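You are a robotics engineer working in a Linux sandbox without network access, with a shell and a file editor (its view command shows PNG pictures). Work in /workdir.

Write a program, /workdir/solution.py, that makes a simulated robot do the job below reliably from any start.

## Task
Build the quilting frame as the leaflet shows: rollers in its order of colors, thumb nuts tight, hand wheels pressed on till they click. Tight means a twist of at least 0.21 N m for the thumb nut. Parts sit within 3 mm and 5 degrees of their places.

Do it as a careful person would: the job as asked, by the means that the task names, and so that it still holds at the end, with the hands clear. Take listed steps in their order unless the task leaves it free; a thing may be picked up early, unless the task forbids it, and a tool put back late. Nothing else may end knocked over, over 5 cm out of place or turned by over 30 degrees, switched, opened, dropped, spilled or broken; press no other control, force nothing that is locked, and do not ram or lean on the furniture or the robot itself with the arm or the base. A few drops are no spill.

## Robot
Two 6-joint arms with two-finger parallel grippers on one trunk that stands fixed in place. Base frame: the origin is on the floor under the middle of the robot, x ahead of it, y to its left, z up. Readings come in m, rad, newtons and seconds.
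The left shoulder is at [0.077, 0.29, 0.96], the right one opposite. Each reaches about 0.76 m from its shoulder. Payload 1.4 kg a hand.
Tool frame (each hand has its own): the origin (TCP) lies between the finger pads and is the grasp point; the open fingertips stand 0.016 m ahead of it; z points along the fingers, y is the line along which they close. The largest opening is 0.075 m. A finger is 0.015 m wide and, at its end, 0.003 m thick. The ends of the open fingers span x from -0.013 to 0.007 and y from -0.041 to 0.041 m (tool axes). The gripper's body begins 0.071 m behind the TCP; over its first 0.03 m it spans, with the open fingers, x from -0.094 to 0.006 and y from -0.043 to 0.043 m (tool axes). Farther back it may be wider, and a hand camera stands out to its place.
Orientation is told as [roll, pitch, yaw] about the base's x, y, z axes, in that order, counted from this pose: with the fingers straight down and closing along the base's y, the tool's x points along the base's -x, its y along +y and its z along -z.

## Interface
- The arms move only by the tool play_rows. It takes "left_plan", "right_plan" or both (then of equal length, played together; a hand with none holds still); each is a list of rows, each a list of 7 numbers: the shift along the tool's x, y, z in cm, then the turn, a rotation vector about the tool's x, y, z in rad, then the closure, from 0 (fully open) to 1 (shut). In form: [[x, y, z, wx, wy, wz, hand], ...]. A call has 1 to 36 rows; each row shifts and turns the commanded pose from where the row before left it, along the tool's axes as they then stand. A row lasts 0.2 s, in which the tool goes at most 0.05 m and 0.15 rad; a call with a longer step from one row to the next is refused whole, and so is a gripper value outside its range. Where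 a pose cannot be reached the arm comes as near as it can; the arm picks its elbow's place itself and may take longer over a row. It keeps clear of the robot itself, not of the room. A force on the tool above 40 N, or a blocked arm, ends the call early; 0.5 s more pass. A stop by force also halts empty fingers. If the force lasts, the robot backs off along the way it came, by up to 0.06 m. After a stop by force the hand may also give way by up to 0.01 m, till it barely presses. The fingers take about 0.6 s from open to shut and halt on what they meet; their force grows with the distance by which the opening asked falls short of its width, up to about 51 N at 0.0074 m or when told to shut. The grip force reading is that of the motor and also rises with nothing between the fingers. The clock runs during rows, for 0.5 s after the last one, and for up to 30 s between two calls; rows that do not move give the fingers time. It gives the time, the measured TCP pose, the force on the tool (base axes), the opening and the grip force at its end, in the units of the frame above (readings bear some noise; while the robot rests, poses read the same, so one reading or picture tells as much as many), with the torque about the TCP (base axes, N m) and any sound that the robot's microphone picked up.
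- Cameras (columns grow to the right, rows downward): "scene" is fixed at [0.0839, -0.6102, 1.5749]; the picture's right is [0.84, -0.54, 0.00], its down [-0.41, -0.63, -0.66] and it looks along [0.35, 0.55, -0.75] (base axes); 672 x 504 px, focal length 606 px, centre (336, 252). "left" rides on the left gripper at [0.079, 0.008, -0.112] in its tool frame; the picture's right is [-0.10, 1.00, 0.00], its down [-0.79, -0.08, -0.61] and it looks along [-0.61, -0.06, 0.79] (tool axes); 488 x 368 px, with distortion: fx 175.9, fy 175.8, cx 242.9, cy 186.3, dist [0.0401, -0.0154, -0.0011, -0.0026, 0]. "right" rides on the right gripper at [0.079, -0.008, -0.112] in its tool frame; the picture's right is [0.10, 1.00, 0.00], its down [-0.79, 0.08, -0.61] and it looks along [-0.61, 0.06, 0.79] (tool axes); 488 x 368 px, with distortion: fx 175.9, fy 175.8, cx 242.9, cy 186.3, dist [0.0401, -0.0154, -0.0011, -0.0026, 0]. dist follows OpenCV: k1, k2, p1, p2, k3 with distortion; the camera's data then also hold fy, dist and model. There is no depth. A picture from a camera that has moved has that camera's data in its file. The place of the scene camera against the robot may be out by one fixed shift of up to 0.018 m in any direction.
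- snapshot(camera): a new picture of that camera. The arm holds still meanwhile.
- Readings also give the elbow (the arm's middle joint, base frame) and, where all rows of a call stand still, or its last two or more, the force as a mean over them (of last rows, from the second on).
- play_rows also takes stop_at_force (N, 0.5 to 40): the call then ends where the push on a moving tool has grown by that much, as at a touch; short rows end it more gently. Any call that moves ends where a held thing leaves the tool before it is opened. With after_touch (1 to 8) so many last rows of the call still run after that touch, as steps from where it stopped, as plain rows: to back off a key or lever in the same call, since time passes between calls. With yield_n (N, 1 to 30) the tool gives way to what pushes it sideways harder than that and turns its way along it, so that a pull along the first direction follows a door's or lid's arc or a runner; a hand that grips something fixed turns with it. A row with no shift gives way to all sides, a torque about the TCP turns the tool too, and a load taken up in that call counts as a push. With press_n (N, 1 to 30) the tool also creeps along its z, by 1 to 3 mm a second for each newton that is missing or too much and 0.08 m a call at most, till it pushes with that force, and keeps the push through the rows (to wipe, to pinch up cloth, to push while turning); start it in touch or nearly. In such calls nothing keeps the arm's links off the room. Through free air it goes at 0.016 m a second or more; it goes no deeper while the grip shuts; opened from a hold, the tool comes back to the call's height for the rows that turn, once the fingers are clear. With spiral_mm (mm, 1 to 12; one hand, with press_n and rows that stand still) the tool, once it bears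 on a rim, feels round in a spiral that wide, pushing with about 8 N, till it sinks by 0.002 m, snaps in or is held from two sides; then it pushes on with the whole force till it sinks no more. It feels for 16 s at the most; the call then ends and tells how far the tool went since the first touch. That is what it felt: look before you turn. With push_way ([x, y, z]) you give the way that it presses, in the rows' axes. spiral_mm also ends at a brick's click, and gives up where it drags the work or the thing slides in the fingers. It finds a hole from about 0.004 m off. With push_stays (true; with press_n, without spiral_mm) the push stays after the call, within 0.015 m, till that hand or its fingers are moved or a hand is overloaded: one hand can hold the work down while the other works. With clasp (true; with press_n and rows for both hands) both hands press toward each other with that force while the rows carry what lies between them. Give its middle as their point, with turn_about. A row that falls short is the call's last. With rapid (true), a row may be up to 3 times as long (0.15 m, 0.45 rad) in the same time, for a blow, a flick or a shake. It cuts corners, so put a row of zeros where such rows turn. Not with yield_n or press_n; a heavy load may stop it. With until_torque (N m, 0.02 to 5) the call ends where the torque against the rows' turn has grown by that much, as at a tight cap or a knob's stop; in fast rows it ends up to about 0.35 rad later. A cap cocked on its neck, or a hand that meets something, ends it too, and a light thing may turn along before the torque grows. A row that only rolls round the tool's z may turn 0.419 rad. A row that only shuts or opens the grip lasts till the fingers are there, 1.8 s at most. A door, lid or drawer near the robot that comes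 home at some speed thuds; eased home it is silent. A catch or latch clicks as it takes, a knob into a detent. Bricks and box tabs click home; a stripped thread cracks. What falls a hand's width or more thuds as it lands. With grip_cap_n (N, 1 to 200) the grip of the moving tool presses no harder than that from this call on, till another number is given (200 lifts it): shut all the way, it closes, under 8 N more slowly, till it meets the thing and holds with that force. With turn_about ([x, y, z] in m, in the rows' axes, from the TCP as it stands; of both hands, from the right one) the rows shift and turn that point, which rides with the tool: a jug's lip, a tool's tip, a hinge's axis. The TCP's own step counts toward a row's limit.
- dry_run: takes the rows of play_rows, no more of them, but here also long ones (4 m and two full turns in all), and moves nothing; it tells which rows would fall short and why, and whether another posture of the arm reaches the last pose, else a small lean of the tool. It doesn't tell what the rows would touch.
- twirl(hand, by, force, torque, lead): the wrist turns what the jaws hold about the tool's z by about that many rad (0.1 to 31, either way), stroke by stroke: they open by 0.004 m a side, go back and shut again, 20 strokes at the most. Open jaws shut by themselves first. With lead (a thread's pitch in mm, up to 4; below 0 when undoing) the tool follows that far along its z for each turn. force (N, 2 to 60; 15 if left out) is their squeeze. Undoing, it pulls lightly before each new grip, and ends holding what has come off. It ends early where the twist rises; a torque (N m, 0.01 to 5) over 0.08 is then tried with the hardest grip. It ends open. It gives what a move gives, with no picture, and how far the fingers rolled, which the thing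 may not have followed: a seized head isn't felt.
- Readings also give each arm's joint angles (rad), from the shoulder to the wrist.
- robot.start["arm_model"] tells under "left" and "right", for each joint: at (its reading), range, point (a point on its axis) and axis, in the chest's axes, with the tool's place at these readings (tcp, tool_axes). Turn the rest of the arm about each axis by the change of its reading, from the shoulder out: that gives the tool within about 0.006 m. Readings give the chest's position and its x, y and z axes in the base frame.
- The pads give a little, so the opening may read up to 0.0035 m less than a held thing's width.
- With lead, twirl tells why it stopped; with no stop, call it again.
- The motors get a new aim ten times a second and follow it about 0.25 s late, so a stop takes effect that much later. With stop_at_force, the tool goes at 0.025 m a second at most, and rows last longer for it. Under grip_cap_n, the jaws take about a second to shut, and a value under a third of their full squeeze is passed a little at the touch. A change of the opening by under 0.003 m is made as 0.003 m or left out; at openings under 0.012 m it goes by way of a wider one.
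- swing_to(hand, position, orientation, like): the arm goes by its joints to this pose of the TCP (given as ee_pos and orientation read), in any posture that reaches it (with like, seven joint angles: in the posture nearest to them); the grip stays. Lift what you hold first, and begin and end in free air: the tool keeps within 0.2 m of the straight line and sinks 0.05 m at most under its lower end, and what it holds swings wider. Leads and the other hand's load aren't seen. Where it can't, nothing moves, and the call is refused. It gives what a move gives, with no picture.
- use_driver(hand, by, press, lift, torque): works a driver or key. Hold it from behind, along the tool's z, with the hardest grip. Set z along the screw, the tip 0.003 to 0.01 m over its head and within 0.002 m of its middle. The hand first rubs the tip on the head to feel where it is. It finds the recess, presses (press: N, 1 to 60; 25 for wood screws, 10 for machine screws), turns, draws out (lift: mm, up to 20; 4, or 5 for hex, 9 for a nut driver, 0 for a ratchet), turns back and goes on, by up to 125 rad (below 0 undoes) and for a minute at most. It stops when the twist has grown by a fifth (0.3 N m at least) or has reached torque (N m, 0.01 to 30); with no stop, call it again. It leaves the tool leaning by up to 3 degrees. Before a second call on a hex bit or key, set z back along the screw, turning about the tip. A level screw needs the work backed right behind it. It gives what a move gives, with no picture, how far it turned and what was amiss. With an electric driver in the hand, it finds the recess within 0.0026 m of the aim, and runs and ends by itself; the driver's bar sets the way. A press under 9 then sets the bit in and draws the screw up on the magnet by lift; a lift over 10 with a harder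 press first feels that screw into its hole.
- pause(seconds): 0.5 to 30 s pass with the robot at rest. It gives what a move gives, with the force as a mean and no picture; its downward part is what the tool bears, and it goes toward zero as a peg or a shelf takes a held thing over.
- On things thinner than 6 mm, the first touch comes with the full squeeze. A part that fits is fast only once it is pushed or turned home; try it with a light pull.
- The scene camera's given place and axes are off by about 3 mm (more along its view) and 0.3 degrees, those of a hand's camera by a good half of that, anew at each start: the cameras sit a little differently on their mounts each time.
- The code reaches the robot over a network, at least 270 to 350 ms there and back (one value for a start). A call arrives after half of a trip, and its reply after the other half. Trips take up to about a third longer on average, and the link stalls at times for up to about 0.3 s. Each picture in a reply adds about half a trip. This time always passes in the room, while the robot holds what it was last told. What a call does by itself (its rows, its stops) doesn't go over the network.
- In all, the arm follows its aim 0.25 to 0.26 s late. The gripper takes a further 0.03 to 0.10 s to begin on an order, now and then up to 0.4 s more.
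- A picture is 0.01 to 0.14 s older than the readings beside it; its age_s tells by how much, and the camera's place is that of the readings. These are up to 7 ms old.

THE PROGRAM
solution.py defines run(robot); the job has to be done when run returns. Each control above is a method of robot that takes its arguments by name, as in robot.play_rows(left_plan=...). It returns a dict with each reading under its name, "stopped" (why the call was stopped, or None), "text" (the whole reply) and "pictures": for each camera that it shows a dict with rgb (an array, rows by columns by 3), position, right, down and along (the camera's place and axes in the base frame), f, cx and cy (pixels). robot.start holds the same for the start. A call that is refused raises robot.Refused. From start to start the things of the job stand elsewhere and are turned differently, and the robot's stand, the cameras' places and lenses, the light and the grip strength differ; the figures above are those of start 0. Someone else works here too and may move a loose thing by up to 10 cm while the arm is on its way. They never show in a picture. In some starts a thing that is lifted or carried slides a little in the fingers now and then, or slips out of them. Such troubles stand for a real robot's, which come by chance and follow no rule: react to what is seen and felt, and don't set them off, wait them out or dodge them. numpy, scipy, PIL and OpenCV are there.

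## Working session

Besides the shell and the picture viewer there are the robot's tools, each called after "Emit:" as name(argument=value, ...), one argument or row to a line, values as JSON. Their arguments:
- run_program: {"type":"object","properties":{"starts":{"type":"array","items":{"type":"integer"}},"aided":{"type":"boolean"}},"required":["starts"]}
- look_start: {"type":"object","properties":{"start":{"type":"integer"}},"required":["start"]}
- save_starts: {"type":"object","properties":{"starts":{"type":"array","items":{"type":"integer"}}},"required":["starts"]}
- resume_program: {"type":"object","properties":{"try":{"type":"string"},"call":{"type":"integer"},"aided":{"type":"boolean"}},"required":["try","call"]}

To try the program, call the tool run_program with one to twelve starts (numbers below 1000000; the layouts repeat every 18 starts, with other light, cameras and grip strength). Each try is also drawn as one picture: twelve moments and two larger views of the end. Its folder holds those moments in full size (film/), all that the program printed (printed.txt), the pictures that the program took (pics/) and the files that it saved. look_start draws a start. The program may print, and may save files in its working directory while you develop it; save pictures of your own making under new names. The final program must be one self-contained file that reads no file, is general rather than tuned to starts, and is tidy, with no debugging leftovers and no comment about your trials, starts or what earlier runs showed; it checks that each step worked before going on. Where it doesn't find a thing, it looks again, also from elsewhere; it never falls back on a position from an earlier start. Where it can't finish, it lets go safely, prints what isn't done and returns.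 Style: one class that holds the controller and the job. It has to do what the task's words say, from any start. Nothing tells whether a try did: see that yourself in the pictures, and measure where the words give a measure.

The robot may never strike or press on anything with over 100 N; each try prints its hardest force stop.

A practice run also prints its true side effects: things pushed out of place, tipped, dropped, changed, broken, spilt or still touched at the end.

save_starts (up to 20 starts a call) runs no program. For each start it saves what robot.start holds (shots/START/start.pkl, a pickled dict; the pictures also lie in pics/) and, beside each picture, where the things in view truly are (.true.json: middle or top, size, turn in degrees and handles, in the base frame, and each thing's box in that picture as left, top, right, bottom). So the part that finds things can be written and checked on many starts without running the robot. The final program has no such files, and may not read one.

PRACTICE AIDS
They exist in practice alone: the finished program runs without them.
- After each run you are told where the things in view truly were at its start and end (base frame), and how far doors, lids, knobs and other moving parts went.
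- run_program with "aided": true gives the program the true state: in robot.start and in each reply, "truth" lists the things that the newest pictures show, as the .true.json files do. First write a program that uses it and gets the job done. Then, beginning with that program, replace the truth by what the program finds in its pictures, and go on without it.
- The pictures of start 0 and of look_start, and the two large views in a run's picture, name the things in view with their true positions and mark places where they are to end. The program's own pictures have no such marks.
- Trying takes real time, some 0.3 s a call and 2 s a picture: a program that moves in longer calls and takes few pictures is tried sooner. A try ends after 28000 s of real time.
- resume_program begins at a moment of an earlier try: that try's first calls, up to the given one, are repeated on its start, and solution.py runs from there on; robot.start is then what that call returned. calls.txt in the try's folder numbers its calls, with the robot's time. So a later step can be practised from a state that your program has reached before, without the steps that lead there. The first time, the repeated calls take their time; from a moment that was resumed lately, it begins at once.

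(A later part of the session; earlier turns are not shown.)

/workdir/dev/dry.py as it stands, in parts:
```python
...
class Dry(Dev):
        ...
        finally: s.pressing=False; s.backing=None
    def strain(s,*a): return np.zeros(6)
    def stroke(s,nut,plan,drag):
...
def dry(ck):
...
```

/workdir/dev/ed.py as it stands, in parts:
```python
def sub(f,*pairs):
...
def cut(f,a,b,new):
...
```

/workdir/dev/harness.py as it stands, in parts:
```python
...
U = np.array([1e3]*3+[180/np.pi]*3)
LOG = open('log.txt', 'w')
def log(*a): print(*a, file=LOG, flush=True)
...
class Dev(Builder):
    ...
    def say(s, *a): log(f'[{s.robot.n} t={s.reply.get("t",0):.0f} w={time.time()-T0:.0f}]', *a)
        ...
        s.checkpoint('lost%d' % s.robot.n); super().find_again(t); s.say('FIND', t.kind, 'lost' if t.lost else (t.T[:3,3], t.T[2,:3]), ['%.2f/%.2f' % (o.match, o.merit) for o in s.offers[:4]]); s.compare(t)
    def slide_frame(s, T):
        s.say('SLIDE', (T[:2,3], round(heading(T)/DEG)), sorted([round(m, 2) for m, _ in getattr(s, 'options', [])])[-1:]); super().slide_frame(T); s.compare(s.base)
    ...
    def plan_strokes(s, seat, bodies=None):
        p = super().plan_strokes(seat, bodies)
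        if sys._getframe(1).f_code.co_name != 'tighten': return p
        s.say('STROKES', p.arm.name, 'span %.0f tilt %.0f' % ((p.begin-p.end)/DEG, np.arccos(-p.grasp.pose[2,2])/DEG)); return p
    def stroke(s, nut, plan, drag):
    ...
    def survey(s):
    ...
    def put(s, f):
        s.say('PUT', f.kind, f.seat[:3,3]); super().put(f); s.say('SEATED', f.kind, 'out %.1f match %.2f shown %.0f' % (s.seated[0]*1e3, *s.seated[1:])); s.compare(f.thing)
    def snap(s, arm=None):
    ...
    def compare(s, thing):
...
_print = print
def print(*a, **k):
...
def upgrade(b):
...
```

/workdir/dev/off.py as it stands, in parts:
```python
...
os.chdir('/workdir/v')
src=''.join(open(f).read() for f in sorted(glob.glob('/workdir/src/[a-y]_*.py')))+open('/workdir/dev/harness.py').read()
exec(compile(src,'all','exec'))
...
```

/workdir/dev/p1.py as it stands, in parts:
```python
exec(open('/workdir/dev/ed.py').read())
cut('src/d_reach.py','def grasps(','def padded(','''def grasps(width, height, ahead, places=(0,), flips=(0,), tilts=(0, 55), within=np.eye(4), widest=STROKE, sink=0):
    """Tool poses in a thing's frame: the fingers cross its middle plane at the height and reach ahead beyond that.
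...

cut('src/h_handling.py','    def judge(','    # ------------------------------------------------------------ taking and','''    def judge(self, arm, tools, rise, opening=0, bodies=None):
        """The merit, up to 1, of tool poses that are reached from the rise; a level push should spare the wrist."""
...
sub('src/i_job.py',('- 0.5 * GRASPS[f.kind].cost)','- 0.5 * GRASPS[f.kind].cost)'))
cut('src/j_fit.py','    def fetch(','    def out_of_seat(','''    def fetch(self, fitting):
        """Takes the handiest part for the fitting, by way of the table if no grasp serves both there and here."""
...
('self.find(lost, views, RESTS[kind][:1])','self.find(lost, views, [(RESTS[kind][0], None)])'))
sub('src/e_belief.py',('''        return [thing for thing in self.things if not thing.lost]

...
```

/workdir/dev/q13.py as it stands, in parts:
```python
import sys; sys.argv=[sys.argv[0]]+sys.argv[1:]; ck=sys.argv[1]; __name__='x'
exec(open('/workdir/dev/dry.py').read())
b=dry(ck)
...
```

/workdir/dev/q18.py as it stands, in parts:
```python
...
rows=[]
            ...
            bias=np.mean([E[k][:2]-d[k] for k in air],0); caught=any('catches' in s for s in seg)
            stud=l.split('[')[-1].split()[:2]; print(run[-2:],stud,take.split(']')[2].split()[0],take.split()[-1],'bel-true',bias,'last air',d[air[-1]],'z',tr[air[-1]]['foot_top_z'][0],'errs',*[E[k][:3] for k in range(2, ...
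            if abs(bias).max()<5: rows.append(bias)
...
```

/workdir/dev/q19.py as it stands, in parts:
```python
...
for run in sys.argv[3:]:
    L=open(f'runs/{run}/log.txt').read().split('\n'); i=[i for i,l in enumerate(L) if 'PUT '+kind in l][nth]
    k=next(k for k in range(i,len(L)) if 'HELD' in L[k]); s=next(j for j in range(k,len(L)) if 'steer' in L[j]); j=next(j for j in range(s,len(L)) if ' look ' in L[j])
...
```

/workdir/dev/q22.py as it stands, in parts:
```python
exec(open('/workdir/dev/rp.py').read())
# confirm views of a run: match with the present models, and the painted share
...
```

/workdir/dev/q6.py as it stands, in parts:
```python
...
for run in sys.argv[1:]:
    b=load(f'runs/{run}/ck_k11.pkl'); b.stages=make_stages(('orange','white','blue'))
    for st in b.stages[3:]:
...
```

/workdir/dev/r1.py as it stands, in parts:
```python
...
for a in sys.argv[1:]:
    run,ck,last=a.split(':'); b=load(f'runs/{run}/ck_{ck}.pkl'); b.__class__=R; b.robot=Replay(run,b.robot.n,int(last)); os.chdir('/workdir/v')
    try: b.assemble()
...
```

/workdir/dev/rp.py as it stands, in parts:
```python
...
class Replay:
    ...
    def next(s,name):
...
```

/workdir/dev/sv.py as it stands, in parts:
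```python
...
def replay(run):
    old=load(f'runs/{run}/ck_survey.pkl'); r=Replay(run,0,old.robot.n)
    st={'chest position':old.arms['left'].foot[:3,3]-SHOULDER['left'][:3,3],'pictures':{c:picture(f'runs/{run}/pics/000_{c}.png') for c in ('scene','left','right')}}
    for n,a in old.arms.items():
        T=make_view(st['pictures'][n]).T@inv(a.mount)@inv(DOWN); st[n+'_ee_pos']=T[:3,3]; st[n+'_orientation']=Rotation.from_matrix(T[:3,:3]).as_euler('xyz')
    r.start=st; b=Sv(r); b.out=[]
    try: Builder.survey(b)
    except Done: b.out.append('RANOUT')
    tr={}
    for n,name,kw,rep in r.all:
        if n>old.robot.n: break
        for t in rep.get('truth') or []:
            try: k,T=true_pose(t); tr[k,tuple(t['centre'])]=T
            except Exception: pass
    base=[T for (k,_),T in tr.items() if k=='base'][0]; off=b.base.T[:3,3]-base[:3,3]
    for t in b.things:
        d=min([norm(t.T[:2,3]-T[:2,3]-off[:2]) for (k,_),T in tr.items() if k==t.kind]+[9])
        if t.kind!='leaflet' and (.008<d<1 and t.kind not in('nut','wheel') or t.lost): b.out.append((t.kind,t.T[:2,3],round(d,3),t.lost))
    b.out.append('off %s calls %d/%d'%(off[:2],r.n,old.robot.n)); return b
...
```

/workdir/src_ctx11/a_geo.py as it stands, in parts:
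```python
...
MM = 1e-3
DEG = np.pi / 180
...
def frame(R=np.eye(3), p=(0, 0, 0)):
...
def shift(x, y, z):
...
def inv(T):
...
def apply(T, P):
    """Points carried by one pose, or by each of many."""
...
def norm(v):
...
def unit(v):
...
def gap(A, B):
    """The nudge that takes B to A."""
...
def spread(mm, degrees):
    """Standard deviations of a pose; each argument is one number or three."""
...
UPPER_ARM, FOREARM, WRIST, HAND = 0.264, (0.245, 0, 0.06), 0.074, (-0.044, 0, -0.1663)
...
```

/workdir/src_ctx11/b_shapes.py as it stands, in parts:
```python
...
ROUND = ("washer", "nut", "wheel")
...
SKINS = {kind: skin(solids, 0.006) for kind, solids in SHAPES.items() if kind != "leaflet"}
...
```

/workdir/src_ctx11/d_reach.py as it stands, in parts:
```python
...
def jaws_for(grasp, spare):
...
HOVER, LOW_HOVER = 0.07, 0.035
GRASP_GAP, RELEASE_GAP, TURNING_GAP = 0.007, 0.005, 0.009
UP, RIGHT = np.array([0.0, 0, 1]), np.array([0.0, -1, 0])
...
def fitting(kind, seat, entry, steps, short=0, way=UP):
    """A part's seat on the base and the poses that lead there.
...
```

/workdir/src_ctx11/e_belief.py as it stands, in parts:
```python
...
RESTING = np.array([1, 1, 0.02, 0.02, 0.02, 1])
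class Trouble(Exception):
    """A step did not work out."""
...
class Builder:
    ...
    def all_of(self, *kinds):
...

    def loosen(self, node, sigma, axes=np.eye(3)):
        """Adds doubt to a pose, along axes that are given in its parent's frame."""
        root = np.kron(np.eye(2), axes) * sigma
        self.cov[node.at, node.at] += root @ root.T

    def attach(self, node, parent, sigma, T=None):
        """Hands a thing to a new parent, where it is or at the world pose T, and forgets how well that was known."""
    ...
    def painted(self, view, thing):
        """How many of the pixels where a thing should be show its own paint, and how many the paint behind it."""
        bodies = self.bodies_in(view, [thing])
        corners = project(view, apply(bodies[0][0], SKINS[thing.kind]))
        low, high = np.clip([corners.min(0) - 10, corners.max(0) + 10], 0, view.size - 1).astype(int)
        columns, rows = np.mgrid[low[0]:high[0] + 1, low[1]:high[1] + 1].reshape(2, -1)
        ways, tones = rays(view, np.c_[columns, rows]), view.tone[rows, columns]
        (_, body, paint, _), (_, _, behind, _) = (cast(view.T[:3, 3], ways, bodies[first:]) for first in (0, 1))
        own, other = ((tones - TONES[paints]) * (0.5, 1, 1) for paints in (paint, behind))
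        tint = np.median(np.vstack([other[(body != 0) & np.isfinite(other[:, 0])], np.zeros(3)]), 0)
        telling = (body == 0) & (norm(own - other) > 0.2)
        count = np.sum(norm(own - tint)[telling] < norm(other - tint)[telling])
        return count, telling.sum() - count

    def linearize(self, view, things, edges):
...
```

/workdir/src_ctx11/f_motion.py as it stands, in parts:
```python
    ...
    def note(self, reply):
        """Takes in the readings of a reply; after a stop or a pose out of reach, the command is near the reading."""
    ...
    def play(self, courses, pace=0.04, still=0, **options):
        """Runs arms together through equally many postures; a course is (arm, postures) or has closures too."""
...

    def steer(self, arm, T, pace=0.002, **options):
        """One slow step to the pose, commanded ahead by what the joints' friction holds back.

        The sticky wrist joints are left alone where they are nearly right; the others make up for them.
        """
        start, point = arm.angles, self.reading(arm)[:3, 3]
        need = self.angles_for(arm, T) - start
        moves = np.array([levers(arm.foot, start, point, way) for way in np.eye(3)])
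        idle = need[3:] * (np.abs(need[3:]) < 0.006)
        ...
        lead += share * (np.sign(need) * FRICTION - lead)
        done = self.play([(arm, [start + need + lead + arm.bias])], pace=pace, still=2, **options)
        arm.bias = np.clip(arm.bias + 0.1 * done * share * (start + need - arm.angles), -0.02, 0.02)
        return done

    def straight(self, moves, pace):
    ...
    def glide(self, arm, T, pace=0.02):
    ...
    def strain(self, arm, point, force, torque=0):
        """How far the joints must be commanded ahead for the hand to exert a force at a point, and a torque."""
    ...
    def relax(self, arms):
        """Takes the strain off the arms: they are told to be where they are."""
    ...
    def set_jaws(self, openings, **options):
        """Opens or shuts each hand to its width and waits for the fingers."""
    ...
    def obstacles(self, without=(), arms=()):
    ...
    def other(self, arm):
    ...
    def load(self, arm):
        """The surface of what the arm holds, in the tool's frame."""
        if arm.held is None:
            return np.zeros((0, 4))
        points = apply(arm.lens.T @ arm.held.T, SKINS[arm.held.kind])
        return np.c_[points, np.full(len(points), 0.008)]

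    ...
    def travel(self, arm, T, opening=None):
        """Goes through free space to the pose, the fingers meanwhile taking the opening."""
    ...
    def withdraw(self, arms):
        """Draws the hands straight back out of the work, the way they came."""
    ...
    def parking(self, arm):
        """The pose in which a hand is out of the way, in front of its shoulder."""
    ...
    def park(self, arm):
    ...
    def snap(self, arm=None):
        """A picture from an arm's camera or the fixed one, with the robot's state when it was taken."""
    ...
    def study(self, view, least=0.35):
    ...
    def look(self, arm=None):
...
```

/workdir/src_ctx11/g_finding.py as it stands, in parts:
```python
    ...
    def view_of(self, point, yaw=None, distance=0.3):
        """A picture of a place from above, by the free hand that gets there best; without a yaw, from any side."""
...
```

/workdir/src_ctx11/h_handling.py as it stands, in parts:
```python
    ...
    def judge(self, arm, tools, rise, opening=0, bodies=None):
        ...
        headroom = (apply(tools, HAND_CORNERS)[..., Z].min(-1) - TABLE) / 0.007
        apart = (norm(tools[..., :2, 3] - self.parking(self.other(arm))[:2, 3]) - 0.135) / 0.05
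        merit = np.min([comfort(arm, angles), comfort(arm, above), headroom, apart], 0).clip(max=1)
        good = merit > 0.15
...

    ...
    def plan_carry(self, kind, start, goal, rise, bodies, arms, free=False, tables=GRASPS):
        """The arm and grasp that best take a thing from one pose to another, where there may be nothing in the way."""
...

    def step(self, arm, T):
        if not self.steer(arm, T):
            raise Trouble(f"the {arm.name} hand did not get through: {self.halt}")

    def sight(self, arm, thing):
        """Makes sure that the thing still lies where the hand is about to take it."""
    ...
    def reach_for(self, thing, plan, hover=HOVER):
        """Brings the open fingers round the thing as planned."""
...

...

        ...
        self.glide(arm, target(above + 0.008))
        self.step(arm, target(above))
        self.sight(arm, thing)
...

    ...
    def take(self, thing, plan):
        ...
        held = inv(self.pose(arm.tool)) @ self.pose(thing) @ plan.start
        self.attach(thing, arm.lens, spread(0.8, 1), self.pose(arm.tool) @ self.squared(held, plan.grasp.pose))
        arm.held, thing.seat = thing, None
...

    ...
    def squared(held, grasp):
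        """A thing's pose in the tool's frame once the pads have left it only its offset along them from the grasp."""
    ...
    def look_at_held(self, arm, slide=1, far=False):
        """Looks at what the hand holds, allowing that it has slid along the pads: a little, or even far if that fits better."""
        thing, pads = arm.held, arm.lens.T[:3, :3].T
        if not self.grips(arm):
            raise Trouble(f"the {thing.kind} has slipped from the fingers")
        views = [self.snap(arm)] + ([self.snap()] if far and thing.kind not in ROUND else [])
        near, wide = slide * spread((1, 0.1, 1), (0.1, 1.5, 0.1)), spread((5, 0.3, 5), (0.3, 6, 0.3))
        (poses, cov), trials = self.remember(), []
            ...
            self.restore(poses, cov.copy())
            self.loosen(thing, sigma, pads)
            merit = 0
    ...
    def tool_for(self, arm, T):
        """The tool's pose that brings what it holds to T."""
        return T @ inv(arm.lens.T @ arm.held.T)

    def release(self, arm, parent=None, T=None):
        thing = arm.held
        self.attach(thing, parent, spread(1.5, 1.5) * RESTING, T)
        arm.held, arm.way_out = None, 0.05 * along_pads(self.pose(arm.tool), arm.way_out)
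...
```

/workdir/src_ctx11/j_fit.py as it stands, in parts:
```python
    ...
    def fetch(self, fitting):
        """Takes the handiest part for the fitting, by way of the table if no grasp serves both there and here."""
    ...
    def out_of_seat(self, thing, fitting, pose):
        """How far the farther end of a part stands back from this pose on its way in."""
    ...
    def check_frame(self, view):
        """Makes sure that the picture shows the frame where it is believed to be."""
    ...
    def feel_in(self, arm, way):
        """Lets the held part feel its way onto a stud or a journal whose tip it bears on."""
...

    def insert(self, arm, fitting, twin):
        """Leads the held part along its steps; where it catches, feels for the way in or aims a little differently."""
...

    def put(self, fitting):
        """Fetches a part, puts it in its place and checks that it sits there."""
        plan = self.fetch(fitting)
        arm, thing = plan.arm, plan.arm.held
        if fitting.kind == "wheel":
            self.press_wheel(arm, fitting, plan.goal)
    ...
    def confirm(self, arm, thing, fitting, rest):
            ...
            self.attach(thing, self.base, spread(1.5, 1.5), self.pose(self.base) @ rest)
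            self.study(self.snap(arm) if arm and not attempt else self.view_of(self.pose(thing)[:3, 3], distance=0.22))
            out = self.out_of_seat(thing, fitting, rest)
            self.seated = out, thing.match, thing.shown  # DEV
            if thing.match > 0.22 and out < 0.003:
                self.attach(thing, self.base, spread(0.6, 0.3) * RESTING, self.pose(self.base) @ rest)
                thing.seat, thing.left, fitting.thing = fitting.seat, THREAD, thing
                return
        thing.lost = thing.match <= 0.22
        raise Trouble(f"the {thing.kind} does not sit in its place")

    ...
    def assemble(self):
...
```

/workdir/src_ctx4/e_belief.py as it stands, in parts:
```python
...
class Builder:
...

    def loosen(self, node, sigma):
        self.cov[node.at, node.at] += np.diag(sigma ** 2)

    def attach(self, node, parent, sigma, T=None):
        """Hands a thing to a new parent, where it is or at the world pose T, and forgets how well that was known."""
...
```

```bash
cd /workdir; cat > /tmp/e1.py <<'EOF'
import sys; sys.path.insert(0,'dev')
from ed import *
# 2: held things hang on the tool
sub('src/f_motion.py', ("points = apply(arm.lens.T @ arm.held.T, SKINS[arm.held.kind])", "points = apply(arm.held.T, SKINS[arm.held.kind])"),
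    ('''    def steer(self, arm, T, pace=0.002, **options):
        """One slow step to the pose, commanded ahead by what the joints' friction holds back.

        The sticky wrist joints are left alone where they are nearly right; the others make up for them.
        """''', '''    def steer(self, arm, T, learning=0.1):
        """One slow step to the pose, commanded ahead by what the joints' friction holds back.

        The sticky wrist joints are left alone where they are nearly right; the others make up for them.
        Of what the step misses, the share called learning is added to later commands.
        """'''),
    ('''        done = self.play([(arm, [start + need + lead + arm.bias])], pace=pace, still=2, **options)
        arm.bias = np.clip(arm.bias + 0.1 * done * share * (start + need - arm.angles), -0.02, 0.02)
        return done
''', '''        if not self.play([(arm, [start + need + lead + arm.bias])], pace=0.002, still=2):
            raise Trouble(f"the {arm.name} hand did not get through: {self.halt}")
        arm.bias = np.clip(arm.bias + learning * share * (start + need - arm.angles), -0.02, 0.02)
'''))
sub('src/h_handling.py', ('''    def step(self, arm, T):
        if not self.steer(arm, T):
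            raise Trouble(f"the {arm.name} hand did not get through: {self.halt}")

''', ''),
    ("self.attach(thing, arm.lens, spread(0.8, 1), self.pose(arm.tool) @ self.squared(held, plan.grasp.pose))",
     "self.attach(thing, arm.tool, spread((0.8, 0.2, 0.8), 1), self.pose(arm.tool) @ self.squared(held, plan.grasp.pose))"),
    ("        thing, pads = arm.held, arm.lens.T[:3, :3].T\n", "        thing = arm.held\n"),
    ("self.loosen(thing, sigma, pads)", "self.loosen(thing, sigma)"),
    ("near, wide = slide * spread((1, 0.1, 1), (0.1, 1.5, 0.1)), spread((5, 0.3, 5), (0.3, 6, 0.3))",
     "near, wide = slide * spread((1, 0.05, 1), (0.1, 1.5, 0.1)), spread((5, 0.3, 5), (0.3, 6, 0.3))"),
    ("return T @ inv(arm.lens.T @ arm.held.T)", "return T @ inv(arm.held.T)"),
    ("self.step(", "self.steer("),
    ('''        apart = (norm(tools[..., :2, 3] - self.parking(self.other(arm))[:2, 3]) - 0.135) / 0.05
''', '''        offsets = apply(tools, [(0, 0, 0), HAND])[..., :2] - self.parking(self.other(arm))[:2, 3]
        apart = (norm(offsets) - (0.135, 0.15)).min(-1) / 0.05
'''))
sub('src/j_fit.py', ("self.step(", "self.steer("))
sub('src/e_belief.py', ('''    def loosen(self, node, sigma, axes=np.eye(3)):
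        """Adds doubt to a pose, along axes that are given in its parent's frame."""
        root = np.kron(np.eye(2), axes) * sigma
        self.cov[node.at, node.at] += root @ root.T
''', '''    def loosen(self, node, sigma):
        """Adds doubt to a pose, along its parent's axes."""
        self.cov[node.at, node.at] += np.diag(sigma ** 2)
'''))
sub('src/d_reach.py', ("GRASP_GAP, RELEASE_GAP, TURNING_GAP = 0.007, 0.005, 0.009", "GRASP_GAP, RELEASE_GAP, TURNING_GAP = 0.007, 0.005, 0.016"))
# 3: insert
cut('src/j_fit.py', '    def insert(self, arm, fitting, twin):', '    def put(self, fitting):', '''    def follows(self, thing, fitting, pose):
        """Whether the held part has come as far as this pose on its way in, and not gone by beside it."""
        offset = gap(inv(self.pose(self.base)) @ self.pose(thing), pose)[:3]
        beside = thing.kind in ROUND and norm(np.cross(offset, fitting.way)) > 0.005
        return not beside and self.out_of_seat(thing, fitting, pose) < (0.003 if thing.kind == "wheel" else 0.0055)

    def insert(self, arm, fitting, twin):
        """Lines the held part up and leads it along its steps; where it catches, feels for the way in or aims anew."""
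        thing, miss = arm.held, np.eye(4)

        def target(pose):
            return self.tool_for(arm, self.pose(self.base) @ miss @ pose @ twin)

        self.travel(arm, target(fitting.approach[0]))
        for attempt in range(1, 5):
            self.check_frame(self.look_at_held(arm, 1.5, far=True))
            way = self.pose(self.base)[:3, :3] @ fitting.way
            arm.way_out = way * (fitting.entry + 0.035)
            for pose in fitting.approach[1:]:
                self.steer(arm, target(pose), learning=0.4)
            self.look_at_held(arm, 0.3)
            self.steer(arm, target(fitting.steps[0]), learning=0.4)
            for _ in range(4):
                self.steer(arm, target(fitting.steps[1]), learning=0.4)
                if norm(np.cross(gap(self.pose(arm.tool), target(fitting.steps[1]))[:3], way)) < 0.6 * MM:
                    break
            for i, pose in enumerate(fitting.steps[2:], 2):
                self.steer(arm, target(pose))
                if i in (4, len(fitting.steps) - 1):
                    self.look_at_held(arm, 0.5)
                if not self.follows(thing, fitting, pose @ twin):
                    break
            else:
                return
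            print(f"The {thing.kind} catches on its way in.")
            if thing.kind in ("nut", "wheel"):
                self.feel_in(arm, way)
                if self.follows(thing, fitting, fitting.steps[-1] @ twin):
                    return
            self.glide(arm, target(fitting.approach[0]), pace=0.008)
            miss = shift(*np.cross(fitting.way, self.rng.normal(0, 0.5 * attempt * MM, 3)))
        raise Trouble(f"the {thing.kind} does not go in")

    def close_up(self, fitting):
        """Pushes the cheek under a rail's seat inward, and with it the rollers, whose ends would be in the rail's way."""
        cheek = min(self.all_of("cheek"), key=lambda thing: norm(gap(thing.T, fitting.seat)[:3]))
        T = self.pose(cheek)
        plan = self.plan_carry("cheek", T, T, HOVER * UP, self.obstacles([cheek]), self.arms.values(), free=True)
        if plan.merit < 0.2:
            return
        arm, inward = plan.arm, unit(gap(self.pose(self.base), T)[:3] * (1, 1, 0))
        self.park(self.other(arm))
        self.reach_for(cheek, plan)
        self.set_jaws([(arm, 0)])
        push = self.strain(arm, self.pose(arm.tool)[:3, 3], 4.5 * inward)
        self.play([(arm, [arm.angles + push])], pace=0.004, still=2)
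        self.relax([arm])
        self.set_jaws([(arm, jaws_for(plan.grasp, GRASP_GAP))])
        self.withdraw([arm])
        self.loosen(self.base, spread(2, 0.7) * RESTING)
        self.check_frame(self.look(arm))

''')
sub('src/j_fit.py', ('''        plan = self.fetch(fitting)
        arm, thing = plan.arm, plan.arm.held
''', '''        if fitting.kind == "rail":
            self.close_up(fitting)
        plan = self.fetch(fitting)
        arm, thing = plan.arm, plan.arm.held
'''),
 ('''            self.study(self.snap(arm) if arm and not attempt else self.view_of(self.pose(thing)[:3, 3], distance=0.22))
            out = self.out_of_seat(thing, fitting, rest)
            self.seated = out, thing.match, thing.shown  # DEV
            if thing.match > 0.22 and out < 0.003:
''', '''            view = self.snap(arm) if arm and not attempt else self.view_of(self.pose(thing)[:3, 3], distance=0.22)
            there = thing.match + self.painted(self.study(view), thing) > 0.8
            self.seated = self.out_of_seat(thing, fitting, rest), thing.match, thing.shown, self.painted(view, thing)  # DEV
            if there and self.out_of_seat(thing, fitting, rest) < 0.003:
'''.replace("there = thing.match + self.painted(self.study(view), thing) > 0.8", "there = self.painted(self.study(view), thing) + thing.match > 0.8")),
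 ("        thing.lost = thing.match <= 0.22\n", "        thing.lost = not there\n"),
 ('''            self.steer(arm, self.pose(nut) @ plan.start @ plan.grasp.pose)
''', '''            start = self.pose(nut) @ plan.start @ plan.grasp.pose
            self.steer(arm, start)
            if norm(gap(self.pose(arm.tool), start)[:3]) > 0.007:
                self.withdraw([arm])
                self.reach_for(nut, plan, LOW_HOVER)
'''))
sub('src/e_belief.py', ('''        """How many of the pixels where a thing should be show its own paint, and how many the paint behind it."""''',
  '''        """The share of the pixels where a thing should be that show its paint, not that behind it; a half if few tell."""'''),
  ('''        count = np.sum(norm(own - tint)[telling] < norm(other - tint)[telling])
        return count, telling.sum() - count
''', '''        return (np.sum(norm(own - tint)[telling] < norm(other - tint)[telling]) + 10) / (telling.sum() + 20)
'''))
sub('dev/harness.py', ("'out %.1f match %.2f shown %.0f' % (s.seated[0]*1e3, *s.seated[1:])", "'out %.1f match %.2f shown %.0f paint %.2f' % (s.seated[0]*1e3, *s.seated[1:])"),
  ("    def slide_frame(s, T):", "    def close_up(s, f): s.say('CLOSEUP'); super().close_up(f); s.say('CLOSED'); s.compare(s.base)\n    def slide_frame(s, T):"))
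sub('dev/dry.py', ("    def strain(s,*a)", "    def painted(s,*a): return 1\n    def strain(s,*a)"))
EOF
python3 /tmp/e1.py; grep -n "lens" src/*.py | head -20; grep -n "\.step(" src/*.py dev/x*.py | head
```

```text
src/c_vision.py:30:    """The pixels of points; far outside the picture for points that the lens does not take in."""
src/e_belief.py:50:        arm.lens = self.add_node(arm.mount, arm.tool, spread((1.6, 1.3, 2), 0.2))
src/e_belief.py:129:            if camera is not arm.lens:
src/f_motion.py:181:        view.arm, view.camera = arm, arm.lens if arm else self.scene
dev/x10.py:10:        for out in (30, 25, 21): b.step(arm, target(out))
```

```bash
cd /workdir; python3 - <<'EOF'
import pickle
rec=pickle.load(open('runs/029_start72/rec.pkl','rb'))
for r in rec[420:424]:
    print(r[0],r[1],[t for t in (r[3].get('truth') or []) if t['name'] in('frame base','washer')][:3])
EOF
grep -n "CHECKPOINT\|PUT" runs/029_start72/log.txt | head -40; diff <(cat src_ctx10/[a-y]_*.py) <(cat src_ctx11/[a-y]_*.py) | grep -c '^[<>]'
```

```text
421 play_rows [{'name': 'frame base', 'centre': [0.453, -0.037, 0.792], 'size': [0.25, 0.225, 0.105], 'yaw': -75.0, 'tilt': 0, 'foot_top_z': [0.74, 0.845]}, {'name': 'washer', 'centre': [0.39, -0.158, 0.828], 'size': [0.022, 0.022, 0.002], 'yaw': -91.0, 'tilt': 0, 'foot_top_z': [0.827, 0.829]}, {'name': 'washer', 'centre': [0.582, -0.111, 0.828], 'size': [0.022, 0.022, 0.002], 'yaw': -83.0, 'tilt': 0, 'foot_top_z': [0.827, 0.829]}]
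422 snapshot [{'name': 'frame base', 'centre': [0.453, -0.037, 0.792], 'size': [0.25, 0.225, 0.105], 'yaw': -75.0, 'tilt': 0, 'foot_top_z': [0.74, 0.845]}, {'name': 'washer', 'centre': [0.39, -0.158, 0.828], 'size': [0.022, 0.022, 0.002], 'yaw': -91.0, 'tilt': 0, 'foot_top_z': [0.827, 0.829]}, {'name': 'washer', 'centre': [0.582, -0.111, 0.828], 'size': [0.022, 0.022, 0.002], 'yaw': -83.0, 'tilt': 0, 'foot_top_z': [0.827, 0.829]}]
423 play_rows [{'name': 'frame base', 'centre': [0.453, -0.037, 0.792], 'size': [0.25, 0.225, 0.105], 'yaw': -75.0, 'tilt': 0, 'foot_top_z': [0.74, 0.845]}, {'name': 'washer', 'centre': [0.39, -0.158, 0.828], 'size': [0.022, 0.022, 0.002], 'yaw': -91.0, 'tilt': 0, 'foot_top_z': [0.827, 0.829]}, {'name': 'washer', 'centre': [0.582, -0.111, 0.828], 'size': [0.022, 0.022, 0.002], 'yaw': -83.0, 'tilt': 0, 'foot_top_z': [0.827, 0.829]}]
424 play_rows [{'name': 'frame base', 'centre': [0.453, -0.037, 0.792], 'size': [0.25, 0.225, 0.105], 'yaw': -75.0, 'tilt': 0, 'foot_top_z': [0.74, 0.845]}, {'name': 'washer', 'centre': [0.39, -0.158, 0.828], 'size': [0.022, 0.022, 0.002], 'yaw': -91.0, 'tilt': 0, 'foot_top_z': [0.827, 0.829]}, {'name': 'washer', 'centre': [0.582, -0.111, 0.828], 'size': [0.022, 0.022, 0.002], 'yaw': -83.0, 'tilt': 0, 'foot_top_z': [0.827, 0.829]}]
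28:[16 t=36 w=172] CHECKPOINT survey
29:[16 t=36 w=172] PUT cheek [0.    0.1   0.018]
68:[49 t=136 w=261] CHECKPOINT k1
69:[49 t=136 w=261] PUT cheek [ 0.    -0.1    0.018]
108:[81 t=198 w=320] CHECKPOINT k2
125:[103 t=256 w=399] PUT orange [-0.058  0.     0.067]
162:[134 t=317 w=450] CHECKPOINT k3
163:[134 t=317 w=450] PUT white [0.    0.    0.067]
200:[164 t=379 w=506] CHECKPOINT k4
201:[164 t=379 w=506] PUT blue [0.058 0.    0.067]
238:[194 t=438 w=567] CHECKPOINT k5
255:[216 t=498 w=664] PUT rail [0.    0.1   0.073]
293:[248 t=563 w=721] CHECKPOINT k6
294:[248 t=563 w=721] PUT rail [ 0.    -0.1    0.073]
332:[279 t=620 w=773] CHECKPOINT k7
333:[279 t=620 w=773] PUT washer [0.093 0.1   0.087]
364:[306 t=673 w=827] CHECKPOINT k8
365:[306 t=673 w=827] PUT washer [ 0.093 -0.1    0.087]
398:[332 t=734 w=911] CHECKPOINT k9
399:[332 t=734 w=911] PUT washer [-0.093  0.1    0.087]
430:[358 t=784 w=971] CHECKPOINT k10
431:[358 t=784 w=971] PUT washer [-0.093 -0.1    0.087]
462:[384 t=833 w=1035] CHECKPOINT k11
479:[406 t=886 w=1126] PUT nut [0.093 0.1   0.089]
619:[543 t=1226 w=1669] CHECKPOINT k12
620:[543 t=1226 w=1669] PUT nut [-0.093  0.1    0.089]
743:[660 t=1566 w=2297] CHECKPOINT k13
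760:[682 t=1618 w=2383] PUT nut [ 0.093 -0.1    0.089]
882:[800 t=1930 w=2866] CHECKPOINT k14
883:[800 t=1930 w=2866] PUT nut [-0.093 -0.1    0.089]
987:[899 t=2215 w=3399] CHECKPOINT k15
1004:[921 t=2270 w=3495] PUT wheel [ 0.058 -0.111  0.067]
1028:[940 t=2331 w=3551] CHECKPOINT lost940
1048:[975 t=2437 w=3676] PUT wheel [ 0.058 -0.111  0.067]
1072:[993 t=2507 w=3730] CHECKPOINT lost993
1092:[1028 t=2615 w=3882] CHECKPOINT lost1028
1112:[1063 t=2758 w=4036] PUT wheel [ 0.058 -0.111  0.067]
1136:[1082 t=2829 w=4085] CHECKPOINT lost1082
1155:[1117 t=2933 w=4219] CHECKPOINT lost1117
1174:[1152 t=3064 w=4365] CHECKPOINT lost1152
64
```

```bash
cd /workdir; rm -rf /tmp/srcB; cp -r src_ctx11 /tmp/srcB; python3 - <<'EOF'
def sub(f,*pairs):
    s=open(f).read()
    for a,b in pairs:
        assert a in s,(f,a); s=s.replace(a,b)
    open(f,'w').write(s)
sub('/tmp/srcB/f_motion.py', ("points = apply(arm.lens.T @ arm.held.T, SKINS[arm.held.kind])", "points = apply(arm.held.T, SKINS[arm.held.kind])"))
sub('/tmp/srcB/h_handling.py',("self.attach(thing, arm.lens, spread(0.8, 1), self.pose","self.attach(thing, arm.tool, spread((0.8, 0.2, 0.8), 1), self.pose"),
 ("arm.held, arm.lens.T[:3, :3].T","arm.held, np.eye(3)"),("slide * spread((1, 0.1, 1)","slide * spread((1, 0.05, 1)"),("return T @ inv(arm.lens.T @ arm.held.T)", "return T @ inv(arm.held.T)"))
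EOF
cat > dev/q24.py <<'EOF'
# replay survey..washers with the source in argv[1]; belief error of held washers against their studs
import os,sys,glob
os.chdir('/workdir/v')
src=''.join(open(f).read() for f in sorted(glob.glob(sys.argv[1]+'/[a-y]_*.py')))+open('/workdir/dev/harness.py').read().replace("open('log.txt', 'w')","open('/tmp/q24_%d.txt'%os.getpid(),'w')").replace(" paint %.2f","")
exec(compile(src,'all','exec')); os.chdir('/workdir')
def load(ck):
    n,st=pickle.load(open(ck,'rb'));b=Dev.__new__(Dev);vars(b).update(st);b.robot=Bag(n=n,truth=None);upgrade(b);return b
exec(open('/workdir/dev/rp.py').read().split('\n',1)[1])
run=sys.argv[2]
class Tol(Replay):
    def snapshot(s,camera):
        while s.by[s.n+1][1]!='snapshot': B.note(s.next('play_rows')[1]); s.slips+=1
        return super().snapshot(camera)
    def play_rows(s,**k):
        if s.by[s.n+1][1]=='snapshot': s.slips+=1; return B.reply
        return super().play_rows()
class R(Dev):
    save_views=False; fit_=None
    def checkpoint(s,n): pass
    def put(s,f): s.fit_=f; s.rows=[]; super().put(f); s.report(f)
    def best_stand(s,*a):
        l=[x for x in L if 'SLIDE' in x and x.startswith('[%d '%s.robot.n)]
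        return super().best_stand(*a)
    def steer(s,arm,T,**o):
        r=super().steer(arm,T,**o)
        if arm.held and arm.held.kind=='washer':
            c=[t for t in s.robot.truth if t['name']=='washer' and t['foot_top_z'][0]>.8452]
            if c: s.rows.append(((s.pose(arm.held)-s.pose(s.base)@s.fit_.seat)[:2,3],np.array(c[0]['centre'][:2]),arm.name,np.arccos(-s.pose(arm.tool)[2,2])/DEG))
        return r
    def report(s,f):
        if f.kind=='washer' and s.rows:
            P=s.pose(s.base)@f.seat
            fin=min([t['centre'] for t in s.robot.truth if t['name']=='washer'],key=lambda c:norm(c-P[:3,3]))
            e=np.mean([b-(t-fin[:2]) for b,t,*_ in s.rows[1:5]],0)*1e3
            _print(run[-2:],f.seat[:2,3],s.rows[0][2],'tilt %.0f'%s.rows[0][3],'bel-true',e.round(1),'slips',s.robot.slips,'lens',[((a.lens.T-a.mount)[:3,3]*1e3).round(1) for a in s.arms.values()],flush=True)
L=open(f'runs/{run}/log.txt').read().split('\n')
B=b=load(f'runs/{run}/ck_survey.pkl'); b.__class__=R; n=b.robot.n
last=pickle.load(open(f'runs/{run}/ck_k11.pkl','rb'))[0]
b.robot=Tol(run,n,last); b.robot.slips=0
try: b.assemble()
except Done: _print('done')
except Exception as e: _print('ERR',b.robot.n,repr(e)[:200])
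EOF
export OMP_NUM_THREADS=1 OPENBLAS_NUM_THREADS=1
for k in 72 75 80; do ls runs/029_start$k/ck_k11.pkl; done
(for k in 72 75 80 81; do python3 dev/q24.py /tmp/srcB 029_start$k; done > v/q24B.txt 2>&1 &) ; sleep 1; python3 dev/q18.py washer 029 | cut -c1-110 | grep "^72\|^75\|^80\|^81"
```

```text
runs/029_start72/ck_k11.pkl
runs/029_start75/ck_k11.pkl
runs/029_start80/ck_k11.pkl
72 ['0.093', '0.1'] left 50 bel-true [ 0.4 -0.4] last air [-1.  1.] z 0.846 errs [-0.5  1.1 -0.9] [-0.4  1.1 -
72 ['0.093', '-0.1'] left 50 bel-true [  8.4 -10.6] last air [-8.  9.] z 0.846 errs [ 0.5 -0.5 -0.7] [ 0.2 -0.
72 ['-0.093', '0.1'] left 50 bel-true [ 1.4 -0.6] last air [-1.  0.] z 0.847 errs [-1.5  0.5 -0.9] [ 0.3 -0.6 
72 ['-0.093', '-0.1'] left 30 bel-true [-0.4  1.4] last air [ 1. -2.] z 0.849 errs [ 0.7 -0.3  1. ] [-0.7  0.8
75 no final
75 ['0.093', '-0.1'] left 50 bel-true [-1.  -2.4] last air [1. 2.] z 0.846 errs [1.  0.7 0.2] [ 0.4  0.  -0.8]
75 ['-0.093', '0.1'] left 20 bel-true [0.3 0.4] last air [0. 0.] z 0.847 errs [-0.   0.6  0.6] [-0.   0.6  0.9
75 ['-0.093', '-0.1'] left 30 bel-true [-0.9 -1.2] last air [1. 1.] z 0.846 errs [ 0.8 -0.4  1.8] [ 0.3 -0.4  
80 ['0.093', '0.1'] left 35 bel-true [0.5 0.1] last air [-1.  0.] z 0.85 errs [ 0.1 -0.1 -0.2] [-0.9  0.3  1.5
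80 ['0.093', '-0.1'] left 50 bel-true [12.8 -0.9] last air [-12.   1.] z 0.847 errs [1.3 0.2 1.3] [0.9 0.6 1.5
80 ['-0.093', '0.1'] left 0 bel-true [1.  0.4] last air [ 0. -1.] z 0.847 errs [ 1.1 -0.6 -0.1] [ 0.7 -0.2  0.
80 ['-0.093', '-0.1'] left 30 bel-true [0.1 0.5] last air [ 1. -1.] z 0.846 errs [ 0.2 -0.1  0.1] [ 0.5 -0.4 -
81 ['0.093', '0.1'] left 30 bel-true [ 0.3 -0.5] last air [2. 0.] z 0.85 errs [ 1.4 -0.7  0.3] [ 0.3 -0.2 -2.3
81 ['0.093', '-0.1'] left 45 bel-true [-0.9 -2.4] last air [2. 2.] z 0.849 errs [ 2.1 -0.9  2.5] [ 0.3 -0.8  2
81 ['-0.093', '0.1'] left 0 bel-true [ 0.4 -1.1] last air [-1.  2.] z 0.847 errs [0.4 0.8 0.4] [-0.1  1.  -0.6
81 ['-0.093', '-0.1'] left 0 bel-true [-0.2  0.1] last air [0. 0.] z 0.847 errs [-0.2 -0.9  1.8] [-0.7 -0.3 -0
```

```bash
cd /workdir; ls runs/029_start*/ck_lost* runs/028*/ck_lost* runs/027*/ck_lost* 2>/dev/null | tr '\n' ' '; echo; grep -h "FIND" -A1 runs/029_start82/log.txt runs/029_start78/log.txt runs/029_start76/log.txt | cut -c1-260 | head -50
```

```text
runs/027_start37/ck_lost253.pkl runs/027_start41/ck_lost90.pkl runs/027_start45/ck_lost151.pkl runs/027_start45/ck_lost186.pkl runs/027_start45/ck_lost222.pkl runs/027_start45/ck_lost258.pkl runs/027_start45/ck_lost294.pkl runs/027_start45/ck_lost330.pkl runs/028_start54/ck_lost489.pkl runs/028_start54/ck_lost529.pkl runs/028_start54/ck_lost62.pkl runs/028_start54/ck_lost85.pkl runs/028_start55/ck_lost135.pkl runs/028_start55/ck_lost175.pkl runs/028_start55/ck_lost197.pkl runs/028_start55/ck_lost30.pkl runs/028_start56/ck_lost115.pkl runs/028_start56/ck_lost155.pkl runs/028_start56/ck_lost252.pkl runs/028_start56/ck_lost274.pkl runs/028_start56/ck_lost301.pkl runs/028_start56/ck_lost338.pkl runs/028_start56/ck_lost348.pkl runs/028_start56/ck_lost62.pkl runs/028_start57/ck_lost131.pkl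 runs/028_start57/ck_lost29.pkl runs/028_start58/ck_lost30.pkl runs/028_start58/ck_lost448.pkl runs/028_start58/ck_lost492.pkl runs/028_start58/ck_lost580.pkl runs/028_start58/ck_lost83.pkl runs/028_start59/ck_lost134.pkl runs/028_start59/ck_lost47.pkl runs/028_start59/ck_lost638.pkl runs/028_start59/ck_lost693.pkl runs/028_start59/ck_lost734.pkl runs/028_start59/ck_lost777.pkl runs/028_start59/ck_lost815.pkl runs/028_start59/ck_lost855.pkl runs/028_start60/ck_lost134.pkl runs/028_start60/ck_lost201.pkl runs/028_start60/ck_lost237.pkl runs/028_start60/ck_lost272.pkl runs/028_start60/ck_lost307.pkl runs/028_start60/ck_lost342.pkl runs/028_start60/ck_lost382.pkl runs/028_start60/ck_lost62.pkl runs/028_start61/ck_lost140.pkl runs/028_start61/ck_lost196.pkl runs/028_start61/ck_lost276.pkl runs/028_start61/ck_lost336.pkl runs/028_start61/ck_lost414.pkl runs/028_start61/ck_lost60.pkl runs/028_start61/ck_lost68.pkl runs/028_start62/ck_lost115.pkl runs/028_start62/ck_lost480.pkl runs/028_start62/ck_lost62.pkl runs/028_start63/ck_lost106.pkl runs/028_start63/ck_lost166.pkl runs/028_start63/ck_lost208.pkl runs/028_start63/ck_lost243.pkl runs/028_start63/ck_lost278.pkl runs/028_start64/ck_lost154.pkl runs/028_start64/ck_lost195.pkl runs/028_start64/ck_lost228.pkl runs/028_start64/ck_lost292.pkl runs/028_start64/ck_lost30.pkl runs/028_start64/ck_lost331.pkl runs/028_start64/ck_lost366.pkl runs/028_start64/ck_lost405.pkl runs/028_start64/ck_lost447.pkl runs/028_start64/ck_lost497.pkl runs/028_start64/ck_lost547.pkl runs/028_start64/ck_lost576.pkl runs/028_start64/ck_lost584.pkl runs/028_start66/ck_lost101.pkl runs/028_start66/ck_lost174.pkl runs/028_start66/ck_lost215.pkl runs/028_start66/ck_lost232.pkl runs/028_start66/ck_lost245.pkl runs/028_start66/ck_lost274.pkl runs/028_start66/ck_lost30.pkl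 runs/028_start66/ck_lost301.pkl runs/028_start66/ck_lost373.pkl runs/028_start66/ck_lost393.pkl runs/029_start72/ck_lost1028.pkl runs/029_start72/ck_lost1082.pkl runs/029_start72/ck_lost1117.pkl runs/029_start72/ck_lost1152.pkl runs/029_start72/ck_lost1187.pkl runs/029_start72/ck_lost1222.pkl runs/029_start72/ck_lost1257.pkl runs/029_start72/ck_lost1292.pkl runs/029_start72/ck_lost1327.pkl runs/029_start72/ck_lost1362.pkl runs/029_start72/ck_lost1397.pkl runs/029_start72/ck_lost1432.pkl runs/029_start72/ck_lost1467.pkl runs/029_start72/ck_lost940.pkl runs/029_start72/ck_lost993.pkl runs/029_start73/ck_lost62.pkl runs/029_start76/ck_lost529.pkl runs/029_start76/ck_lost548.pkl runs/029_start76/ck_lost568.pkl runs/029_start76/ck_lost860.pkl runs/029_start78/ck_lost1039.pkl runs/029_start78/ck_lost1084.pkl runs/029_start78/ck_lost415.pkl runs/029_start78/ck_lost861.pkl runs/029_start78/ck_lost919.pkl runs/029_start78/ck_lost959.pkl runs/029_start78/ck_lost994.pkl runs/029_start82/ck_lost1004.pkl runs/029_start83/ck_lost1016.pkl runs/029_start83/ck_lost1051.pkl runs/029_start83/ck_lost1084.pkl runs/029_start83/ck_lost209.pkl runs/029_start83/ck_lost242.pkl runs/029_start83/ck_lost351.pkl runs/029_start83/ck_lost384.pkl runs/029_start83/ck_lost417.pkl runs/029_start83/ck_lost452.pkl runs/029_start83/ck_lost485.pkl runs/029_start83/ck_lost518.pkl runs/029_start83/ck_lost551.pkl runs/029_start83/ck_lost584.pkl runs/029_start83/ck_lost617.pkl runs/029_start83/ck_lost650.pkl runs/029_start83/ck_lost683.pkl runs/029_start83/ck_lost716.pkl runs/029_start83/ck_lost749.pkl runs/029_start83/ck_lost782.pkl runs/029_start83/ck_lost815.pkl runs/029_start83/ck_lost850.pkl runs/029_start83/ck_lost883.pkl runs/029_start83/ck_lost916.pkl runs/029_start83/ck_lost949.pkl runs/029_start83/ck_lost982.pkl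 
[1012 t=2527 w=3669] FIND wheel (array([ 0.395, -0.269,  0.762]), array([-0.031,  0.022, -0.999])) ['0.85/1.17', '0.76/1.08', '0.66/0.96', '0.49/0.78']
[1012 t=2527 w=3669]   truth wheel belief-true [ 2.4 -5.2 21.7] yaw -3.5 [0.393, -0.264, 0.749] 14.0 0 [0.74, 0.758]
--
[422 t=950 w=1095] FIND nut (array([ 0.728, -0.332,  0.741]), array([-0.001,  0.014,  1.   ])) ['0.73/0.98', '0.70/0.90', '0.63/0.81', '0.61/0.80']
[422 t=950 w=1095]   truth nut belief-true [307.8  27.    1.5] yaw -0.9 [0.42, -0.359, 0.748] 23.0 0 [0.74, 0.757]
--
[868 t=2125 w=3226] FIND base (array([ 0.507, -0.121,  0.74 ]), array([-0.,  0.,  1.])) ['0.89/1.13', '0.56/0.75']
[868 t=2125 w=3226]   truth base belief-true [-0.9  0.  -0. ] yaw -19.4 [0.508, -0.121, 0.792] -109.0 0 [0.74, 0.845]
--
[927 t=2290 w=3477] FIND nut (array([ 0.719, -0.335,  0.745]), array([0.113, 0.06 , 0.992])) ['0.52/0.82', '0.56/0.81', '0.47/0.75', '0.48/0.75']
[927 t=2290 w=3477]   truth nut belief-true [165.2 -86.5 -83.9] yaw -3.0 [0.554, -0.249, 0.837] 10.0 0 [0.829, 0.846]
--
[994 t=2489 w=3778] FIND nut lost ['0.06/0.28', '0.04/0.25']
[994 t=2489 w=3778]   truth nut belief-true [-642.  151. -734.] yaw 40.0 [0.549, -0.251, 0.837] 10.0 0 [0.829, 0.846]
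--
[1039 t=2686 w=4008] FIND nut lost ['0.07/0.27', '0.05/0.26']
[1039 t=2686 w=4008]   truth nut belief-true [-642.  151. -734.] yaw 40.0 [0.549, -0.251, 0.837] 10.0 0 [0.829, 0.846]
--
[1084 t=2872 w=4219] FIND nut lost ['0.04/0.26', '0.04/0.26']
[1084 t=2872 w=4219]   truth nut belief-true [-642.  151. -734.] yaw 40.0 [0.549, -0.251, 0.837] 10.0 0 [0.829, 0.846]
--
[1129 t=3060 w=4436] FIND nut lost ['0.03/0.26', '0.02/0.25']
[1129 t=3060 w=4436]   truth nut belief-true [-642.  151. -734.] yaw 40.0 [0.549, -0.251, 0.837] 10.0 0 [0.829, 0.846]
--
[536 t=1215 w=1406] FIND nut (array([ 0.747, -0.404,  0.74 ]), array([-0.013, -0.011,  1.   ])) ['0.75/1.07', '0.50/0.74', '0.13/0.44', '0.11/0.42']
[536 t=1215 w=1406]   truth nut belief-true [305.5  16.7  -0.4] yaw -1.7 [0.441, -0.421, 0.748] 8.0 0 [0.74, 0.757]
--
[556 t=1281 w=1442] FIND nut (array([ 0.713, -0.377,  0.747]), array([-0.042,  0.814,  0.579])) ['0.58/0.85', '0.53/0.84', '0.47/0.72', '0.14/0.45']
[556 t=1281 w=1442]   truth nut belief-true [271.7  44.1   6.7] yaw -40.1 [0.441, -0.421, 0.748] 8.0 0 [0.74, 0.757]
--
[576 t=1334 w=1478] FIND nut (array([ 0.682, -0.373,  0.757]), array([-0.033,  0.014, -0.999])) ['0.75/0.97', '0.31/0.60', '0.25/0.53', '0.14/0.36']
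[576 t=1334 w=1478]   truth nut belief-true [241.3  48.4  17. ] yaw -1.8 [0.441, -0.421, 0.748] 8.0 0 [0.74, 0.757]
--
[868 t=2121 w=2864] FIND nut (array([ 0.578, -0.402,  0.74 ]), array([-0.023,  0.018,  1.   ])) ['0.70/0.99', '0.58/0.84', '0.28/0.59', '0.26/0.57']
[868 t=2121 w=2864]   truth nut belief-true [  12.  -502.9  -89.3] yaw -1.9 [0.566, 0.101, 0.837] 49.0 0 [0.829, 0.846]
```

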